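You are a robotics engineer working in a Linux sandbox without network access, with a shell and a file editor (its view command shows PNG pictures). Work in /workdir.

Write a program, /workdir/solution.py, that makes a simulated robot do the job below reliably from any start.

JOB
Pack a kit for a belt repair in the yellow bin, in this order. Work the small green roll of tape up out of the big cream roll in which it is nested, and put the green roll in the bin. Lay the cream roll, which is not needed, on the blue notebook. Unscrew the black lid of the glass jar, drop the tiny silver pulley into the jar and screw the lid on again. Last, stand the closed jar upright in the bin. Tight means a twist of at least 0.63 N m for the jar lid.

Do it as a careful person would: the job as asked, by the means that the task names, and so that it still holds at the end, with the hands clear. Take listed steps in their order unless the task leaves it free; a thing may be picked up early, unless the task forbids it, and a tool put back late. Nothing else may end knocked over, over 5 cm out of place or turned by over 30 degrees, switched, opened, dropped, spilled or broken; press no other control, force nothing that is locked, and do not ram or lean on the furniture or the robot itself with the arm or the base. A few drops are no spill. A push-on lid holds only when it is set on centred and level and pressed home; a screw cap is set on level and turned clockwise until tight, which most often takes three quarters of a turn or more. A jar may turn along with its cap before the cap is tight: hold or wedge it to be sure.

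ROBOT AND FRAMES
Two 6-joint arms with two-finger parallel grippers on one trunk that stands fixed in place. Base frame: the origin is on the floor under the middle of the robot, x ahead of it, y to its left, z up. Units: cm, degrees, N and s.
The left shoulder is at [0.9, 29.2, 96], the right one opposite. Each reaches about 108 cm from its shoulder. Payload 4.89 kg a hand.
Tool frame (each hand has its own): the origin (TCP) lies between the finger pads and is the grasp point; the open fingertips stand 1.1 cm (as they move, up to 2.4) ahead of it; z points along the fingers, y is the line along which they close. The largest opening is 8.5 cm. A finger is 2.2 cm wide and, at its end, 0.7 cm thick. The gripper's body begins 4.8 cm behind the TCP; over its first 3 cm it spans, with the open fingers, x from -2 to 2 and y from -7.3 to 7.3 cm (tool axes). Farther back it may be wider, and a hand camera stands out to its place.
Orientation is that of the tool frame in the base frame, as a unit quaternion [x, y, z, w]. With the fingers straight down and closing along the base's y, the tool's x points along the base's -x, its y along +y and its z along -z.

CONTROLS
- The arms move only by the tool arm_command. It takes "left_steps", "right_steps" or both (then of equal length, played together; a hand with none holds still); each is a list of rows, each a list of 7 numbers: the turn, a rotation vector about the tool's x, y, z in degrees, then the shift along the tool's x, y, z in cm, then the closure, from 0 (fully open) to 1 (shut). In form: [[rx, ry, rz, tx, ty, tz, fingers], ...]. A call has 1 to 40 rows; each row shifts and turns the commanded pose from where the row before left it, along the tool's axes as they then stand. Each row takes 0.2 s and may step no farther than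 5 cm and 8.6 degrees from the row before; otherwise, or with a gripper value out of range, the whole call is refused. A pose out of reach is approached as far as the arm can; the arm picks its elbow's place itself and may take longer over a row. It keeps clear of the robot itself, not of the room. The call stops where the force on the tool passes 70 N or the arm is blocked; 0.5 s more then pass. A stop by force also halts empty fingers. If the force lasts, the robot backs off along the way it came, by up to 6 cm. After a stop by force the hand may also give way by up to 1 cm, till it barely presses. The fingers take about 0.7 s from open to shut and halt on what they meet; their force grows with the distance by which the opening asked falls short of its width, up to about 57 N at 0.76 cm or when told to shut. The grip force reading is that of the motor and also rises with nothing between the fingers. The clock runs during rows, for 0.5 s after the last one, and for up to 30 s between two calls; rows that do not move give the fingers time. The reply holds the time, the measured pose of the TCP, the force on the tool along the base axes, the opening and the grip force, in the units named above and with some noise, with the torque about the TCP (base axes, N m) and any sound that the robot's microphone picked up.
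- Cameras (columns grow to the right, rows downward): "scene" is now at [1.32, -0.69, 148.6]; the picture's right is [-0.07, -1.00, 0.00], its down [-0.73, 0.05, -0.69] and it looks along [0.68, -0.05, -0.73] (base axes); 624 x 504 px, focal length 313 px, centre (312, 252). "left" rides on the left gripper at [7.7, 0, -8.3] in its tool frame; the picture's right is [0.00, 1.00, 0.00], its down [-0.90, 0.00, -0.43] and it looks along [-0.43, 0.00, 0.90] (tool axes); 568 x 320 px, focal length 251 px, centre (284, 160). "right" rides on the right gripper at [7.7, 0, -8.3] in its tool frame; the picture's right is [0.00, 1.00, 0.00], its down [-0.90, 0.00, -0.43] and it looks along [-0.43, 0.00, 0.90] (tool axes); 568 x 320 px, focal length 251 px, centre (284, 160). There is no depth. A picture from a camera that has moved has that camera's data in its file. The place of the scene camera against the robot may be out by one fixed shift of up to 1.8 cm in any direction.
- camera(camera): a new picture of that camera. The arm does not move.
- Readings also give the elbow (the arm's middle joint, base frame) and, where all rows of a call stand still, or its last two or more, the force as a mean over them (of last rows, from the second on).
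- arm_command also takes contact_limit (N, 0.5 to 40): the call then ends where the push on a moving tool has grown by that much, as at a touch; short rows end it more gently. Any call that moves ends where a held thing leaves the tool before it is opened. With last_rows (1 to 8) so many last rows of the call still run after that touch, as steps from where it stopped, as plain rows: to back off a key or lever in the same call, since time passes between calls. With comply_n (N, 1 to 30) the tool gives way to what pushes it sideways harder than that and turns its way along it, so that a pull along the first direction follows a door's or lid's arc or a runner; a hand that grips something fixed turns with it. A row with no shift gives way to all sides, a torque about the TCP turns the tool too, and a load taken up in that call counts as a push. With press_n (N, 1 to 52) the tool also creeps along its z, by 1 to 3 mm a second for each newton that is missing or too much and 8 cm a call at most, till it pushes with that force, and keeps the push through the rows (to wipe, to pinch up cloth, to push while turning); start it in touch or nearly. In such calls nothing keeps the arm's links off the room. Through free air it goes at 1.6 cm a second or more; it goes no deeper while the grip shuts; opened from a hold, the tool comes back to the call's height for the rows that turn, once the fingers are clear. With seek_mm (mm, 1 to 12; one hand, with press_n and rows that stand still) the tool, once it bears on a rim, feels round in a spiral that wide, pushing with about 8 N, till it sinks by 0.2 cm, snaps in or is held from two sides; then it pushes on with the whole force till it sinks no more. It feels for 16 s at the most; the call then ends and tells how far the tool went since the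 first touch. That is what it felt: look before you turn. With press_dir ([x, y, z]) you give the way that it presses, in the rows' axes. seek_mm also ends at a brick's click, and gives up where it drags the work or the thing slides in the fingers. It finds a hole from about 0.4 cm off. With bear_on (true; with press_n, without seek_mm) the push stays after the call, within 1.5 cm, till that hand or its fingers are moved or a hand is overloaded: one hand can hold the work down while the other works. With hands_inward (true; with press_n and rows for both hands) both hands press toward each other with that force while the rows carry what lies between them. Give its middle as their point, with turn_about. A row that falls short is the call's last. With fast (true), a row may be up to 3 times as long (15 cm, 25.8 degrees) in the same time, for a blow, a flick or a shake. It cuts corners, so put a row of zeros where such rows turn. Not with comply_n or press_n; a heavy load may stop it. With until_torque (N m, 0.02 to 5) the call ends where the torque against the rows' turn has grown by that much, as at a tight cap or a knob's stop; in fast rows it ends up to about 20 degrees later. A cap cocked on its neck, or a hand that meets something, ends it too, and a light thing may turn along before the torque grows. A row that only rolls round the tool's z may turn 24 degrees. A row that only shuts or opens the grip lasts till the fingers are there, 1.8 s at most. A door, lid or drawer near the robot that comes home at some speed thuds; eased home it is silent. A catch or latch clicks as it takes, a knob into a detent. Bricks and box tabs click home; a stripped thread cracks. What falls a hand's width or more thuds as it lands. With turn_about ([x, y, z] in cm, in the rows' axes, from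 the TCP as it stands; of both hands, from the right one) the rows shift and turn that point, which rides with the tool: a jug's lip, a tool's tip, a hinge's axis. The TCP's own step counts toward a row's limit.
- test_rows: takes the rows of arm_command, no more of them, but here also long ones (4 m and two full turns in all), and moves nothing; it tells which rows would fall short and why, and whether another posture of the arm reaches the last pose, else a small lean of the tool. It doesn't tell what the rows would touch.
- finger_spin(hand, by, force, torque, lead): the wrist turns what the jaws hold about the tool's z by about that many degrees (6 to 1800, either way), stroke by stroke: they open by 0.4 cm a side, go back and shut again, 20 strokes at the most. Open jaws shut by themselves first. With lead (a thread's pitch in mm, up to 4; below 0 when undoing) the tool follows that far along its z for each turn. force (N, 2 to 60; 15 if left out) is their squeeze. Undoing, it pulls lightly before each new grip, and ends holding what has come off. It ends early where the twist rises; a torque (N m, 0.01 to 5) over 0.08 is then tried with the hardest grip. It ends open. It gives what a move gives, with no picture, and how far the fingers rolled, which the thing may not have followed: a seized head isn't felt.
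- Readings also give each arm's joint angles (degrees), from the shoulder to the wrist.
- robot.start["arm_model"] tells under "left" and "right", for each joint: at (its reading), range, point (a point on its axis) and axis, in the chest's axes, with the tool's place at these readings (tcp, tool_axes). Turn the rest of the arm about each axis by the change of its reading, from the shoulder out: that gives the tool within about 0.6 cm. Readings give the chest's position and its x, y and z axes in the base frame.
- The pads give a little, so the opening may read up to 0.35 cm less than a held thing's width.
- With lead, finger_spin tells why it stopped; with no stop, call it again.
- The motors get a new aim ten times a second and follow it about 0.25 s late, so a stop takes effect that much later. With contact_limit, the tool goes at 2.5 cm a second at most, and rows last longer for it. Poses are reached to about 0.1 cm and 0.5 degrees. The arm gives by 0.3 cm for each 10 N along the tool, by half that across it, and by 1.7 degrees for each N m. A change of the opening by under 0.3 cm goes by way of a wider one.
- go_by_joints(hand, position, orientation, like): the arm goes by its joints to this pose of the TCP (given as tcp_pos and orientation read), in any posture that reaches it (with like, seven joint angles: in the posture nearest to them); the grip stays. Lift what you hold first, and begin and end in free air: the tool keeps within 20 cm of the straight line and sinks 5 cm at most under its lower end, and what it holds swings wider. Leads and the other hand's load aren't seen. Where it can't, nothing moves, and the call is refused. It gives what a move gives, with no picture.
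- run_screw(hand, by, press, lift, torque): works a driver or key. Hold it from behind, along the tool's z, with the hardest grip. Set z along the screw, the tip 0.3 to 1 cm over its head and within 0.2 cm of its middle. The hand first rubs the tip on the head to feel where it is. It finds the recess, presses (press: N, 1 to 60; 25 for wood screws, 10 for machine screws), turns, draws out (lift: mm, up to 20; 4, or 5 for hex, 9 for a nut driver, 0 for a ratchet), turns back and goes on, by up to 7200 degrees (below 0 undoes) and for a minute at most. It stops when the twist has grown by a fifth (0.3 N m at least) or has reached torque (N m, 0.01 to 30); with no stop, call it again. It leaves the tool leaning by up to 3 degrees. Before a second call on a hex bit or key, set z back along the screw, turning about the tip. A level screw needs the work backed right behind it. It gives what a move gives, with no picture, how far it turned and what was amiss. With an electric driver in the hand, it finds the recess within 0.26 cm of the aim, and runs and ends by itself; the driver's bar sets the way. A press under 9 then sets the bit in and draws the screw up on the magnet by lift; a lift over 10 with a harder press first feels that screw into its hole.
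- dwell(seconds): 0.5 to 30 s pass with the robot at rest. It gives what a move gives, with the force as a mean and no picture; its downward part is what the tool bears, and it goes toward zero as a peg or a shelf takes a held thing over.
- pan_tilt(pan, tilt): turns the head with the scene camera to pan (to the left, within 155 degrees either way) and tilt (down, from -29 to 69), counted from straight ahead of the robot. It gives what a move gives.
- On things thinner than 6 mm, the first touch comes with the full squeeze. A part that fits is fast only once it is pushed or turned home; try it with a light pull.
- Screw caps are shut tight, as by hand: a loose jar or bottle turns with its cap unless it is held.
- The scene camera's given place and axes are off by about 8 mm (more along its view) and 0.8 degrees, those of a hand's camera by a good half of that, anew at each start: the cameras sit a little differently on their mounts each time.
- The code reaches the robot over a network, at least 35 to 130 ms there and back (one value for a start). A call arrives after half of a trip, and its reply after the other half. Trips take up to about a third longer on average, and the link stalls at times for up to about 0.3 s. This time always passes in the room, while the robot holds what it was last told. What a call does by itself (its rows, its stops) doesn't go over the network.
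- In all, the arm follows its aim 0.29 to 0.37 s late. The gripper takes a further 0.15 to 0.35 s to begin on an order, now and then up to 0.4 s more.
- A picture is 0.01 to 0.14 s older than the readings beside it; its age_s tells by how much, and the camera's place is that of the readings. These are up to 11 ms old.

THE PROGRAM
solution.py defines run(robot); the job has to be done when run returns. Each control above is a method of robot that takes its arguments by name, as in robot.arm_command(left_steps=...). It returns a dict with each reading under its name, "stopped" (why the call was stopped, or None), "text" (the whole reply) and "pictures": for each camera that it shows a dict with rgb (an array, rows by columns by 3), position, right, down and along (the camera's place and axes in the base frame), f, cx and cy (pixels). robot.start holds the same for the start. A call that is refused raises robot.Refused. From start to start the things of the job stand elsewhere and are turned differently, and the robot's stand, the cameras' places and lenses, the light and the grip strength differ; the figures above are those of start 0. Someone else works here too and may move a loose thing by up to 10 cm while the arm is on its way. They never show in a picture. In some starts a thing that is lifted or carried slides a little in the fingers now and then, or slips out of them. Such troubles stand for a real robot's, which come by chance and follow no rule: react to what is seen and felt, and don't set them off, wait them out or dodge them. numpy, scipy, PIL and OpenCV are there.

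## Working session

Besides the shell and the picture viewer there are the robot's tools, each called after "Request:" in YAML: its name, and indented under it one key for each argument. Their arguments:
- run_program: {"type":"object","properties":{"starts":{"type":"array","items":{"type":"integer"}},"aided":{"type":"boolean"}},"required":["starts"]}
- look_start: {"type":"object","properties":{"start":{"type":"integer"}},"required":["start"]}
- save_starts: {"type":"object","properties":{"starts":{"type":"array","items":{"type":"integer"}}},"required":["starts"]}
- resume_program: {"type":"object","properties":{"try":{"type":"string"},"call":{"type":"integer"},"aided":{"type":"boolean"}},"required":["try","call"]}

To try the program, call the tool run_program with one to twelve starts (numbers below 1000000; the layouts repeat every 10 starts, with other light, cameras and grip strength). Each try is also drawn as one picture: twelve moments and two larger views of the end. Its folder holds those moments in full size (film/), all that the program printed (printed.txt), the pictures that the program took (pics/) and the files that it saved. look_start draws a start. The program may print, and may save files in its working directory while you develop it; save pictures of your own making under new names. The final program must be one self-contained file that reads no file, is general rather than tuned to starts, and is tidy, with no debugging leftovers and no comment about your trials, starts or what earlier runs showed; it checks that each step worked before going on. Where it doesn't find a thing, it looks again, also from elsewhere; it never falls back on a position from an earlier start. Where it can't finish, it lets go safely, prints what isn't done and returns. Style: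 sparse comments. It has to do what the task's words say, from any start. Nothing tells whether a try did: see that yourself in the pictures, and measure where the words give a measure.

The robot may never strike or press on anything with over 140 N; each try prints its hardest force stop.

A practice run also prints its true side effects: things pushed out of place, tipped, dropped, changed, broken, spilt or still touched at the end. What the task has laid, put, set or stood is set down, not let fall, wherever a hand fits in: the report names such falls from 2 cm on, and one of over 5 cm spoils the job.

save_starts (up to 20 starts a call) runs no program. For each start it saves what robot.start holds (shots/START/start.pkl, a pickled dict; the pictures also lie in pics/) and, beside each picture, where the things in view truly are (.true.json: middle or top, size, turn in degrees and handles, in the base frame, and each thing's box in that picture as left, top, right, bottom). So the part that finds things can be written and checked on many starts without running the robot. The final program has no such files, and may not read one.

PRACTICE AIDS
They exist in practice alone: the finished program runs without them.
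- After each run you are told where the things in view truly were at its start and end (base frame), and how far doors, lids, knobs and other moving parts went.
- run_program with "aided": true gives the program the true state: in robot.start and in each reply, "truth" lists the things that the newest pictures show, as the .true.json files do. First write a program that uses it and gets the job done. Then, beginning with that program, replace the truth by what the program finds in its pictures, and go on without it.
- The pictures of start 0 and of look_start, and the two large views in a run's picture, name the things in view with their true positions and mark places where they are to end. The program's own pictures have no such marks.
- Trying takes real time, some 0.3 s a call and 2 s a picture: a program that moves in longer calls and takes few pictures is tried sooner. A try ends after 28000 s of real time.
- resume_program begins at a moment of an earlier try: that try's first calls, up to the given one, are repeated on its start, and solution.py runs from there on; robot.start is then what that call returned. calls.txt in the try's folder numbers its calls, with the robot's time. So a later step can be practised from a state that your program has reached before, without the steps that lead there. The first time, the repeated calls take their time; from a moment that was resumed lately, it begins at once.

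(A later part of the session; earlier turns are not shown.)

Request:
run_program:
  starts: [20,21,22,23,24,25,26,27,28,29]
  aided: true

```text
start 20: the program ran to its end; ended at 98 s after 50 calls; force stops 0; side effects: none; picture: runs/009_start20/film.png
truly, at the start (base frame, cm): insulating tape middle [53.8, 8.0, 96.9], turned 180.0 degrees; parts bin middle [53.6, -18.5, 102.2], turned -128.0 degrees; masking tape middle [45.0, 5.0, 97.2], turned 180.0 degrees; notebook middle [72.2, 12.7, 96.6], turned -105.0 degrees; wash jar middle [44.8, 22.1, 100.9], turned -156.0 degrees; belt pulley middle [50.6, 13.0, 96.8], turned 81.0 degrees; motor bin top [53.6, -18.5, 96.4], turned -128.0 degrees; jar lid middle [44.8, 22.1, 105.4], turned -156.0 degrees
truly, at the end (base frame, cm): insulating tape middle [53.8, 8.0, 96.9], turned 180.0 degrees; parts bin middle [53.6, -18.5, 102.2], turned -128.0 degrees; masking tape middle [45.0, 5.0, 97.2], turned 180.0 degrees; notebook middle [72.2, 12.7, 96.6], turned -105.0 degrees; wash jar middle [44.8, 22.1, 100.9], turned -156.0 degrees; belt pulley middle [50.6, 13.0, 96.8], turned 81.0 degrees; motor bin top [53.6, -18.5, 96.4], turned -128.0 degrees; jar lid middle [44.8, 22.1, 105.4], turned -156.0 degrees
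truly, parts that move: top tool chest drawer slides from 0 (shut) to 375 (open) mm: 0 at the start, 0 to 0 on the way, 0 at the end; second tool chest drawer slides from 0 (shut) to 375 (open) mm: 0 at the start, 0 to 0 on the way, 0 at the end; third tool chest drawer slides from 0 (shut) to 375 (open) mm: 0 at the start, 0 to 0 on the way, 0 at the end

start 21: the program ran to its end; ended at 100 s after 50 calls; force stops 0; side effects: none; picture: runs/009_start21/film.png
truly, at the start (base frame, cm): insulating tape middle [52.0, 1.3, 96.9], turned 180.0 degrees; parts bin middle [60.8, -23.1, 102.2], turned -170.0 degrees; masking tape middle [52.0, 1.3, 97.2], turned 180.0 degrees; notebook middle [69.9, 4.9, 96.6], turned -28.0 degrees; wash jar middle [46.2, 15.3, 100.9], turned -47.0 degrees; belt pulley middle [69.2, 20.4, 96.8], turned -27.0 degrees; jar lid middle [46.2, 15.3, 105.4], turned -47.0 degrees; top tool chest drawer middle [51.7, -10.0, 87.2], slid to 0.0 (shut 0.0, open 37.5)
truly, at the end (base frame, cm): insulating tape middle [52.0, 1.3, 96.9], turned 180.0 degrees; parts bin middle [60.8, -23.1, 102.2], turned -170.0 degrees; masking tape middle [52.0, 1.3, 97.2], turned 180.0 degrees; notebook middle [69.9, 4.9, 96.6], turned -28.0 degrees; wash jar middle [46.2, 15.3, 100.9], turned -47.0 degrees; belt pulley middle [69.2, 20.4, 96.8], turned -27.0 degrees; jar lid middle [46.2, 15.3, 105.4], turned -47.0 degrees
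truly, parts that move: top tool chest drawer slides from 0 (shut) to 375 (open) mm: 0 at the start, 0 to 0 on the way, 0 at the end; second tool chest drawer slides from 0 (shut) to 375 (open) mm: 0 at the start, 0 to 0 on the way, 0 at the end; third tool chest drawer slides from 0 (shut) to 375 (open) mm: 0 at the start, 0 to 0 on the way, 0 at the end

start 22: the program ran to its end; ended at 96 s after 50 calls; force stops 0; side effects: none; picture: runs/009_start22/film.png
truly, at the start (base frame, cm): insulating tape middle [48.5, -9.9, 96.9], turned 180.0 degrees; parts bin middle [57.0, -23.8, 102.2], turned -90.0 degrees; masking tape middle [53.7, -0.8, 97.2], turned 180.0 degrees; notebook middle [71.7, 8.8, 96.6], turned -163.0 degrees; wash jar middle [65.9, 28.0, 100.9], turned -73.0 degrees; belt pulley middle [42.0, -14.7, 96.8], turned 26.0 degrees; motor bin top [57.0, -23.8, 96.4], turned -90.0 degrees; jar lid middle [65.9, 28.0, 105.4], turned -73.0 degrees; top tool chest drawer middle [51.7, 0.0, 87.2], slid to 0.0 (shut 0.0, open 37.5)
truly, at the end (base frame, cm): insulating tape middle [48.5, -9.9, 96.9], turned 180.0 degrees; parts bin middle [64.0, -23.6, 102.2], turned -90.0 degrees; masking tape middle [53.7, -0.8, 97.2], turned 180.0 degrees; notebook middle [71.7, 8.8, 96.6], turned -163.0 degrees; wash jar middle [65.9, 28.0, 100.9], turned -73.0 degrees; belt pulley middle [42.0, -14.7, 96.8], turned 26.0 degrees; motor bin top [64.0, -23.6, 96.4], turned -90.0 degrees
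truly, parts that move: top tool chest drawer slides from 0 (shut) to 375 (open) mm: 0 at the start, 0 to 0 on the way, 0 at the end; second tool chest drawer slides from 0 (shut) to 375 (open) mm: 0 at the start, 0 to 0 on the way, 0 at the end; third tool chest drawer slides from 0 (shut) to 375 (open) mm: 0 at the start, 0 to 0 on the way, 0 at the end

start 23: the program ran to its end; ended at 83 s after 50 calls; force stops 0; side effects: none; picture: runs/009_start23/film.png
truly, at the start (base frame, cm): insulating tape middle [57.0, 14.1, 96.9], turned 180.0 degrees; parts bin middle [67.9, -12.6, 102.2], turned 115.0 degrees; masking tape middle [57.0, 14.1, 97.2], turned 180.0 degrees; notebook middle [80.0, 27.1, 96.6], turned -53.0 degrees; wash jar middle [49.7, 34.2, 100.9], turned 164.0 degrees; belt pulley middle [67.7, 15.7, 96.8], turned 109.0 degrees; motor bin top [67.9, -12.6, 96.4], turned 115.0 degrees; jar lid middle [49.7, 34.2, 105.4], turned 164.0 degrees
truly, at the end (base frame, cm): insulating tape middle [57.0, 14.1, 96.9], turned 180.0 degrees; parts bin middle [67.9, -12.6, 102.2], turned 115.0 degrees; masking tape middle [57.0, 14.1, 97.2], turned 180.0 degrees; notebook middle [80.0, 27.1, 96.6], turned -53.0 degrees; wash jar middle [49.7, 34.2, 100.9], turned 164.0 degrees; belt pulley middle [67.7, 15.7, 96.8], turned 109.0 degrees; top tool chest drawer middle [56.7, 5.0, 87.2], slid to 0.0 (shut 0.0, open 37.5)
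truly, parts that move: top tool chest drawer slides from 0 (shut) to 375 (open) mm: 0 at the start, 0 to 0 on the way, 0 at the end; second tool chest drawer slides from 0 (shut) to 375 (open) mm: 0 at the start, 0 to 0 on the way, 0 at the end; third tool chest drawer slides from 0 (shut) to 375 (open) mm: 0 at the start, 0 to 0 on the way, 0 at the end

start 24: the program ran to its end; ended at 95 s after 50 calls; force stops 0; side effects: none; picture: runs/009_start24/film.png
truly, at the start (base frame, cm): insulating tape middle [52.0, 13.5, 96.9], turned -180.0 degrees; parts bin middle [66.4, -9.8, 102.2], turned -142.0 degrees; masking tape middle [52.0, 13.5, 97.2], turned -180.0 degrees; notebook middle [74.8, 20.5, 96.6], turned 86.0 degrees; wash jar middle [52.4, 33.1, 100.9], turned 14.0 degrees; belt pulley middle [60.9, 15.1, 96.8], turned 166.0 degrees; jar lid middle [52.4, 33.1, 105.4], turned 14.0 degrees
truly, at the end (base frame, cm): insulating tape middle [52.0, 13.5, 96.9], turned -180.0 degrees; parts bin middle [66.4, -9.8, 102.2], turned -142.0 degrees; masking tape middle [52.0, 13.5, 97.2], turned -180.0 degrees; notebook middle [74.8, 20.5, 96.6], turned 86.0 degrees; wash jar middle [52.4, 33.1, 100.9], turned 14.0 degrees; belt pulley middle [60.9, 15.1, 96.8], turned 166.0 degrees; motor bin top [66.4, -9.8, 96.4], turned -142.0 degrees; jar lid middle [52.4, 33.1, 105.4], turned 14.0 degrees
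truly, parts that move: top tool chest drawer slides from 0 (shut) to 375 (open) mm: 0 at the start, 0 to 0 on the way, 0 at the end; second tool chest drawer slides from 0 (shut) to 375 (open) mm: 0 at the start, 0 to 0 on the way, 0 at the end; third tool chest drawer slides from 0 (shut) to 375 (open) mm: 0 at the start, 0 to 0 on the way, 0 at the end

start 25: the program crashed; ended at 82 s after 45 calls; force stops 0; side effects: none; picture: runs/009_start25/film.png
truly, at the start (base frame, cm): insulating tape middle [65.4, -6.8, 96.9], turned -180.0 degrees; parts bin middle [65.6, -30.2, 102.2], turned -92.0 degrees; masking tape middle [65.4, -6.1, 97.2], turned 180.0 degrees; notebook middle [80.1, -4.7, 96.6], turned 171.0 degrees; wash jar middle [65.3, 20.4, 100.9], turned 50.0 degrees; belt pulley middle [69.8, 8.8, 96.8], turned -82.0 degrees; motor bin top [65.6, -30.2, 96.4], turned -92.0 degrees; jar lid middle [65.3, 20.4, 105.4], turned 50.0 degrees
truly, at the end (base frame, cm): insulating tape middle [65.4, -6.8, 96.9], turned -180.0 degrees; parts bin middle [65.6, -30.2, 102.2], turned -92.0 degrees; masking tape middle [65.4, -6.1, 97.2], turned 180.0 degrees; notebook middle [80.1, -4.7, 96.6], turned 171.0 degrees; wash jar middle [65.3, 20.4, 100.9], turned 50.0 degrees; belt pulley middle [69.8, 8.8, 96.8], turned -82.0 degrees; motor bin top [65.6, -30.2, 96.4], turned -92.0 degrees; jar lid middle [65.3, 20.4, 105.4], turned 50.0 degrees; top tool chest drawer middle [56.7, -5.0, 87.2], slid to 0.0 (shut 0.0, open 37.5)
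truly, parts that move: top tool chest drawer slides from 0 (shut) to 375 (open) mm: 0 at the start, 0 to 0 on the way, 0 at the end; second tool chest drawer slides from 0 (shut) to 375 (open) mm: 0 at the start, 0 to 0 on the way, 0 at the end; third tool chest drawer slides from 0 (shut) to 375 (open) mm: 0 at the start, 0 to 0 on the way, 0 at the end
Traceback (most recent call last):
  File "solution.py", line 106, in run
    a.go([P[0],P[1],112],0,0); shot(a,'pulley')
    ~~~~^^^^^^^^^^^^^^^^^^^^^
  File "solution.py", line 48, in go
    return s.play(poses, tag, **k)
           ~~~~~~^^^^^^^^^^^^^^^^^
  File "solution.py", line 33, in play
    s.rig.last = s.rig.robot.arm_command(**{s.side+'_steps': rows}, **k)
                 ~~~~~~~~~~~~~~~~~~~~~~~^^^^^^^^^^^^^^^^^^^^^^^^^^^^^^^^
Refused: row 1 steps farther than a row can; nothing moved

start 26: the program ran to its end; ended at 92 s after 50 calls; force stops 0; side effects: none; picture: runs/009_start26/film.png
truly, at the start (base frame, cm): insulating tape middle [58.8, 13.3, 96.9], turned 180.0 degrees; parts bin middle [67.4, -10.5, 102.2], turned 72.0 degrees; masking tape middle [50.0, 10.3, 97.2], turned 180.0 degrees; notebook middle [71.1, 14.7, 96.6], turned 173.0 degrees; wash jar middle [57.4, 28.3, 100.9], turned 32.0 degrees; belt pulley middle [46.9, 24.9, 96.8], turned -145.0 degrees; motor bin top [67.4, -10.5, 96.4], turned 72.0 degrees; jar lid middle [57.4, 28.3, 105.4], turned 32.0 degrees
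truly, at the end (base frame, cm): insulating tape middle [58.8, 13.3, 96.9], turned 180.0 degrees; parts bin middle [67.4, -10.5, 102.2], turned 72.0 degrees; masking tape middle [50.0, 10.3, 97.2], turned 180.0 degrees; notebook middle [71.1, 14.7, 96.6], turned 173.0 degrees; wash jar middle [57.4, 28.3, 100.9], turned 32.0 degrees; belt pulley middle [46.9, 24.9, 96.8], turned -145.0 degrees; jar lid middle [57.4, 28.3, 105.4], turned 32.0 degrees
truly, parts that move: top tool chest drawer slides from 0 (shut) to 375 (open) mm: 0 at the start, 0 to 0 on the way, 0 at the end; second tool chest drawer slides from 0 (shut) to 375 (open) mm: 0 at the start, 0 to 0 on the way, 0 at the end; third tool chest drawer slides from 0 (shut) to 375 (open) mm: 0 at the start, 0 to 0 on the way, 0 at the end

start 27: the program ran to its end; ended at 97 s after 50 calls; force stops 0; side effects: none; picture: runs/009_start27/film.png
truly, at the start (base frame, cm): insulating tape middle [52.0, -0.6, 96.9], turned -180.0 degrees; parts bin middle [60.5, -22.9, 102.2], turned 98.0 degrees; masking tape middle [52.0, -0.6, 97.2], turned -180.0 degrees; notebook middle [72.4, 2.3, 96.6], turned -148.0 degrees; wash jar middle [60.2, 19.3, 100.9], turned 15.0 degrees; belt pulley middle [49.1, 16.1, 96.8], turned -77.0 degrees; motor bin top [60.5, -22.9, 96.4], turned 98.0 degrees; jar lid middle [60.2, 19.3, 105.4], turned 15.0 degrees; top tool chest drawer middle [51.7, -10.0, 87.2], slid to 0.0 (shut 0.0, open 37.5)
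truly, at the end (base frame, cm): insulating tape middle [52.0, -0.6, 96.9], turned -180.0 degrees; parts bin middle [60.5, -22.9, 102.2], turned 98.0 degrees; masking tape middle [52.0, -0.6, 97.2], turned -180.0 degrees; notebook middle [72.4, 2.3, 96.6], turned -148.0 degrees; wash jar middle [60.2, 19.3, 100.9], turned 15.0 degrees; belt pulley middle [49.1, 16.1, 96.8], turned -77.0 degrees; jar lid middle [60.2, 19.3, 105.4], turned 15.0 degrees
truly, parts that move: top tool chest drawer slides from 0 (shut) to 375 (open) mm: 0 at the start, 0 to 0 on the way, 0 at the end; second tool chest drawer slides from 0 (shut) to 375 (open) mm: 0 at the start, 0 to 0 on the way, 0 at the end; third tool chest drawer slides from 0 (shut) to 375 (open) mm: 0 at the start, 0 to 0 on the way, 0 at the end

start 28: the program ran to its end; ended at 94 s after 50 calls; force stops 0; side effects: none; picture: runs/009_start28/film.png
truly, at the start (base frame, cm): insulating tape middle [52.0, -14.8, 96.9], turned 179.0 degrees; parts bin middle [58.0, -28.6, 102.2], turned 100.0 degrees; masking tape middle [52.0, -6.0, 97.2], turned 180.0 degrees; notebook middle [71.9, 5.0, 96.6], turned 122.0 degrees; wash jar middle [60.0, 19.7, 100.9], turned 22.0 degrees; belt pulley middle [49.7, 7.1, 96.8], turned -76.0 degrees; motor bin top [58.0, -28.6, 96.4], turned 100.0 degrees; jar lid middle [60.0, 19.7, 105.4], turned 22.0 degrees
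truly, at the end (base frame, cm): insulating tape middle [52.0, -14.8, 96.9], turned 179.0 degrees; parts bin middle [58.0, -28.6, 102.2], turned 100.0 degrees; masking tape middle [52.0, -6.0, 97.2], turned 180.0 degrees; notebook middle [71.9, 5.0, 96.6], turned 122.0 degrees; wash jar middle [60.0, 19.7, 100.9], turned 22.0 degrees; belt pulley middle [49.7, 7.1, 96.8], turned -76.0 degrees; jar lid middle [60.0, 19.7, 105.4], turned 22.0 degrees
truly, parts that move: top tool chest drawer slides from 0 (shut) to 375 (open) mm: 0 at the start, 0 to 0 on the way, 0 at the end; second tool chest drawer slides from 0 (shut) to 375 (open) mm: 0 at the start, 0 to 0 on the way, 0 at the end; third tool chest drawer slides from 0 (shut) to 375 (open) mm: 0 at the start, 0 to 0 on the way, 0 at the end

start 29: the program ran to its end; ended at 96 s after 50 calls; force stops 0; side effects: none; picture: runs/009_start29/film.png
truly, at the start (base frame, cm): insulating tape middle [65.3, 4.0, 96.9], turned -180.0 degrees; parts bin middle [71.3, -17.4, 102.2], turned -88.0 degrees; masking tape middle [64.6, 4.0, 97.2], turned 180.0 degrees; notebook middle [81.5, 5.0, 96.6], turned 180.0 degrees; wash jar middle [61.1, 26.9, 100.9], turned -134.0 degrees; belt pulley middle [51.0, 30.5, 96.8], turned -135.0 degrees; motor bin top [71.3, -17.4, 96.4], turned -88.0 degrees; jar lid middle [61.1, 26.9, 105.4], turned -134.0 degrees
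truly, at the end (base frame, cm): insulating tape middle [65.3, 4.0, 96.9], turned -180.0 degrees; parts bin middle [71.3, -17.4, 102.2], turned -88.0 degrees; masking tape middle [64.6, 4.0, 97.2], turned 180.0 degrees; notebook middle [81.5, 5.0, 96.6], turned 180.0 degrees; wash jar middle [61.1, 26.9, 100.9], turned -134.0 degrees; belt pulley middle [51.0, 30.5, 96.8], turned -135.0 degrees; motor bin top [71.3, -17.4, 96.4], turned -88.0 degrees; jar lid middle [61.1, 26.9, 105.4], turned -134.0 degrees
truly, parts that move: top tool chest drawer slides from 0 (shut) to 375 (open) mm: 0 at the start, 0 to 0 on the way, 0 at the end; second tool chest drawer slides from 0 (shut) to 375 (open) mm: 0 at the start, 0 to 0 on the way, 0 at the end; third tool chest drawer slides from 0 (shut) to 375 (open) mm: 0 at the start, 0 to 0 on the way, 0 at the end
```

```bash
cd /workdir && ls -la . dev runs && cat dev/p1.py && cat dev/p2.py
```

```text
.:
total 44
drwxr-xr-x  8 agent agent 4096 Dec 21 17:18 .
drwxr-xr-x 22 root  root  4096 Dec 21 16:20 ..
drwxr-xr-x  2 agent agent 4096 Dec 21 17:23 dev
drwxr-xr-x  2 agent agent 4096 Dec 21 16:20 pics
drwxr-xr-x 19 agent agent 4096 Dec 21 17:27 runs
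drwxr-xr-x 22 agent agent 4096 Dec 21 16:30 shots
-rw-r--r--  1 agent agent 6262 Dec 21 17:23 solution.py
drwxr-xr-x  3 agent agent 4096 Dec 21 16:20 start0
drwxr-xr-x  2 agent agent 4096 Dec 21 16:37 v

dev:
total 76
drwxr-xr-x 2 agent agent 4096 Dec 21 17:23 .
drwxr-xr-x 8 agent agent 4096 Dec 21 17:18 ..
-rw-r--r-- 1 agent agent 2057 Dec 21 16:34 base0.py
-rw-r--r-- 1 agent agent 4333 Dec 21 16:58 base1.py
-rw-r--r-- 1 agent agent 1426 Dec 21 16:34 e1.py
-rw-r--r-- 1 agent agent 1461 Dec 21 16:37 e2.py
-rw-r--r-- 1 agent agent 1699 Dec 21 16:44 e3.py
-rw-r--r-- 1 agent agent 2234 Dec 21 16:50 e4.py
-rw-r--r-- 1 agent agent 1098 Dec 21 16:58 e5.py
-rw-r--r-- 1 agent agent 2700 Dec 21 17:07 e6.py
-rw-r--r-- 1 agent agent 1929 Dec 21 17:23 e7.py
-rw-r--r-- 1 agent agent 1083 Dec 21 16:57 kin.py
-rw-r--r-- 1 agent agent  594 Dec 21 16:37 mont.py
-rw-r--r-- 1 agent agent 1832 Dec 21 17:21 p1.py
-rw-r--r-- 1 agent agent 6830 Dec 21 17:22 p2.py
-rw-r--r-- 1 agent agent  953 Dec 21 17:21 t1.py
-rw-r--r-- 1 agent agent 1508 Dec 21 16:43 util.py

runs:
total 76
drwxr-xr-x 19 agent agent 4096 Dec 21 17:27 .
drwxr-xr-x  8 agent agent 4096 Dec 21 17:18 ..
drwxr-xr-x  3 agent agent 4096 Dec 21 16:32 002_start3
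drwxr-xr-x  4 agent agent 4096 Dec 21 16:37 003_start1
drwxr-xr-x  4 agent agent 4096 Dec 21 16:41 004_start1
drwxr-xr-x  4 agent agent 4096 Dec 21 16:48 005_start1
drwxr-xr-x  4 agent agent 4096 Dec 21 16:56 006_start1
drwxr-xr-x  4 agent agent 4096 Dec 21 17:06 007_start1
drwxr-xr-x  4 agent agent 4096 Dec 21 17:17 008_start1
drwxr-xr-x  4 agent agent 4096 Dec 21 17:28 009_start20
drwxr-xr-x  4 agent agent 4096 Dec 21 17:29 009_start21
drwxr-xr-x  4 agent agent 4096 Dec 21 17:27 009_start22
drwxr-xr-x  4 agent agent 4096 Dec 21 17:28 009_start23
drwxr-xr-x  4 agent agent 4096 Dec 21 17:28 009_start24
drwxr-xr-x  4 agent agent 4096 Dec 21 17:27 009_start25
drwxr-xr-x  4 agent agent 4096 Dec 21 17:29 009_start26
drwxr-xr-x  4 agent agent 4096 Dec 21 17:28 009_start27
drwxr-xr-x  4 agent agent 4096 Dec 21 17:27 009_start28
drwxr-xr-x  4 agent agent 4096 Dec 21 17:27 009_start29
"""Packs a belt repair kit: green roll into the bin, cream roll onto the notebook,
pulley into the jar, closed jar into the bin. Units: cm, degrees, N, N m."""
import cv2
import numpy as np
from scipy.ndimage import gaussian_filter1d
from scipy.optimize import least_squares
from scipy.spatial.transform import Rotation

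MAT = 96.0
TOP_SIZE = np.array([46.0, 68.0])
CREAM_R, CREAM_HOLE, CREAM_H = 5.6, 3.8, 2.5
GREEN_R, GREEN_CORE, GREEN_HOLE, GREEN_H = 3.1, 1.93, 1.6, 1.9
JAR_R, JAR_SHOULDER, JAR_H = 4.0, 7.0, 10.1
LID_R, LID_H = 3.4, 1.5
PULLEY_R, PULLEY_H = 0.8, 1.6
BIN_HALF, BIN_H, BIN_FLOOR = np.array([11.75, 7.5]), 12.5, 0.4
BOOK_HALF, BOOK_H = np.array([7.25, 5.0]), 1.2

OPEN = 8.53
CAMERA_AT = np.array([7.71, 0.0, -8.27])
CAMERA_AXES = np.array([[0, 1, 0], [-0.9026, 0, -0.4306], [-0.4306, 0, 0.9026]]).T
UP = np.array([0.0, 0.0, 1.0])


class Trouble(Exception):
    pass


def point(xy, z):
    return np.array([xy[0], xy[1], z], float)


def heading(angle):
    a = np.radians(angle)
    return np.stack([np.cos(a), np.sin(a)], -1)


def bearing(v):
    return float(np.degrees(np.arctan2(v[1], v[0])))


def wrap(angle):
    return (angle + 180) % 360 - 180


def distance(a, b):
    return float(np.hypot(a[0] - b[0], a[1] - b[1]))


def turn(vector):
    return Rotation.from_rotvec(vector, degrees=True).as_matrix()


def attitude(yaw, lean=0.0):
    """Fingers down, the camera looking toward yaw; lean swings the fingers to the camera's side."""
    return turn([0, 0, yaw]) @ np.diag([-1.0, 1.0, -1.0]) @ turn([0, lean, 0])


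def tip_ahead(opening):
    return 2.4 - 1.3 * (opening / OPEN) ** 3


def circle(centre, radius, angles):
    flat = np.asarray(centre[:2]) + np.asarray(radius)[..., None] * heading(angles)
    return np.concatenate([flat, np.full(flat.shape[:-1] + (1,), float(centre[2]))], -1)


class View:
    """One picture with its camera, the colour features and the pixels not hidden by the own fingers."""

    def __init__(self, picture, mount=np.zeros(6), opening=None):
        self.given = (np.array(picture["position"], float),
                      np.array([picture[k] for k in ("right", "down", "along")], float).T)
        self.f, self.middle = picture["f"], np.array([picture["cx"], picture["cy"]]) - 0.5
        self.remount(mount)
        self.rgb = cv2.GaussianBlur(picture["rgb"].astype(np.float32), (0, 0), 0.6)
        r, g, b = cv2.split(self.rgb)
        self.grey = (r + g + b) / 3
        self.red = ramp((r - np.maximum(g, b)) / (r + 25), 0.3, 0.45) * ramp((r - g) / (g - b + 25).clip(1), 1, 1.5)
        self.yellow = ramp((np.minimum(g, 1.1 * r) - b) / (g + 25), 0.3, 0.5) * ramp(r / (g + 1), 0.75, 0.9)
        self.green = ramp((g - np.maximum(r, b)) / (g + 25), 0.08, 0.22)
        self.blue = ramp((b - np.maximum(r, g)) / (b + 25), 0.15, 0.27)
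        self.plain = 1 - np.maximum.reduce([self.red, self.yellow, self.green, self.blue])
        self.pale = self.plain * ramp(self.grey, 85, 135)
        self.seen = np.ones(self.grey.shape, np.float32)
        if opening is not None:
            self.hide_fingers(opening)

    def remount(self, mount):
        origin, axes = self.given
        self.origin, self.axes = origin + axes @ mount[:3], axes @ turn(mount[3:])

    def hide_fingers(self, opening):
        self.tool = self.given[1] @ CAMERA_AXES.T
        self.tcp = self.given[0] - self.tool @ CAMERA_AT
        half, tip = opening / 2, tip_ahead(opening) + 0.2
        pad = [(x, y, z) for x in (-1.3, 1.3) for y in (half - 0.25, half + 1.3) for z in (tip, tip - 4)]
        links = [(x, y, z) for x in (-1.5, 1.5) for y, z in
                 ((half - 0.3, tip - 4), (half + 2.8, tip - 4.5), (7.4, -6.5), (min(half, 2.5), -6.5))]
        for side in (-1, 1):
            for part in (pad, links):
                corners = self.project(self.tcp + (np.array(part) * [1, side, 1]) @ self.tool.T)
                cv2.fillConvexPoly(self.seen, cv2.convexHull(corners.round().astype(np.int32)), 0)

    def project(self, points):
        local = (np.asarray(points) - self.origin) @ self.axes
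        return self.middle + self.f * local[..., :2] / np.maximum(local[..., 2:], 0.5)

    def on_plane(self, pixels, z):
        offsets = (np.asarray(pixels, float) - self.middle) / self.f
        rays = offsets @ self.axes[:, :2].T + self.axes[:, 2]
        return self.origin + rays * (z - self.origin[2]) / np.minimum(rays[..., 2:], -1e-3)

    def sample(self, image, points):
        uv = np.atleast_3d(self.project(points).reshape(len(points), -1, 2)).astype(np.float32)
        values = cv2.remap(image, uv[..., 0], uv[..., 1], cv2.INTER_LINEAR)
        return values.reshape(points.shape[:-1] + image.shape[2:])

    def scale(self, place):
        return self.f / np.linalg.norm(place - self.origin)


def ramp(values, low, high):
    return np.clip((values - low) / (high - low), 0, 1).astype(np.float32)


def grid(low, high, step, z):
    xs, ys = (np.arange(low[i], high[i], step) for i in (0, 1))
    return np.stack(np.meshgrid(xs, ys, [z], indexing="ij"), -1)[:, :, 0]


def template_mean(views, feature, points, template, coverage):
    """Mean of a feature under a template laid at each point; NaN where too little of it is seen."""
    total = weight = 0
    for view in views:
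        seen = view.sample(view.seen, points)
        total = total + seen * view.sample(getattr(view, feature), points)
        weight = weight + seen
    kernel = (template / template.sum()).astype(np.float32)
    share = cv2.filter2D(weight.clip(0, 1), -1, kernel, borderType=cv2.BORDER_CONSTANT)
    mean = cv2.filter2D(total / np.maximum(weight, 1), -1, kernel, borderType=cv2.BORDER_CONSTANT)
    return np.where(share > coverage, mean / np.maximum(share, 1e-3), np.nan)


def peak(score, points):
    score = np.nan_to_num(score, nan=-1.0)
    index = np.unravel_index(score.argmax(), score.shape)
    return points[index].copy(), float(score[index])


def find_worktop(views, slack):
    """Corners of the red rim round the mat; slack allows for the cameras' errors."""
    step = 0.3
    points = grid((10, -90), (120, 90), step, MAT + 1.2)
    x, y = np.meshgrid(*(np.arange(-n, n + 1) * step for n in (TOP_SIZE / 2 / step).astype(int) + 8), indexing="ij")
    sides = [TOP_SIZE[0] / 2 - x, TOP_SIZE[0] / 2 + x, TOP_SIZE[1] / 2 - y, TOP_SIZE[1] / 2 + y]
    depth = np.minimum.reduce(sides)
    score = -3 * template_mean(views, "red", points, (depth > 1.5 + slack) & (depth < 6), 0.5)
    score += template_mean(views, "yellow", points, depth > 0, 0.5).clip(0, 0.1) * 3
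    for side in sides:
        rim = template_mean(views, "red", points, (side == depth) & (np.abs(depth - 0.4) < 0.4 + slack), 0.15)
        score += np.sqrt(np.nan_to_num(rim).clip(0)) / 4
    middle, best = peak(score, points)
    return np.array([middle[:2] - TOP_SIZE / 2, middle[:2] + TOP_SIZE / 2]) if best > 0.45 else None


def find_ring(views, area, feature, z, inner, outer):
    step = 0.2
    points = grid(area[0] - outer, area[1] + outer, step, z)
    n = int(outer / step) + 10
    radius = np.hypot(*np.mgrid[-n:n + 1, -n:n + 1]) * step
    around = (radius < inner - 0.2) | ((radius > outer + 0.8) & (radius < outer + 2))
    score = (template_mean(views, feature, points, (radius > inner) & (radius < outer), 0.6)
             - template_mean(views, feature, points, around, 0.4))
    score[((points[..., :2] < area[0]) | (points[..., :2] > area[1])).any(-1)] = np.nan
    centre, best = peak(score, points)
    return centre if best > 0.4 else None


def rim_pixels(view, image, centre, radius, reach, angles=np.arange(0.0, 360, 4)):
    """Pixels where the image falls most steeply outward near a level circle, and those angles."""
    pitch = 0.25 / view.scale(centre)
    radii = radius + np.arange(-reach, reach, pitch)
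    points = circle(centre, radii[None, :], angles[:, None])
    fall = -gaussian_filter1d(view.sample(image, points), 2.5, axis=1, order=1, mode="nearest")
    best = fall.argmax(1)
    weights = (fall - 0.6 * fall.max(1, keepdims=True)).clip(0) * (np.abs(np.arange(len(radii)) - best[:, None]) < 9)
    found = (weights * radii).sum(1) / (weights.sum(1) + 1e-9)
    good = (view.sample(view.seen, points).min(1) > 0.99) & (best > 2) & (best < len(radii) - 3)
    good &= fall.max(1) > 0.3 * np.percentile(fall.max(1), 80)
    return view.project(circle(centre, found, angles))[good], angles[good]


def fit_circle(points, centre, radius):
    fit = least_squares(lambda p: np.hypot(*(points[:, :2] - p[:2]).T) - p[2], [*centre[:2], radius],
                        loss="cauchy", f_scale=0.04)
    return fit.x[:2], fit.x[2], int((np.abs(fit.fun) < 0.08).sum())
```

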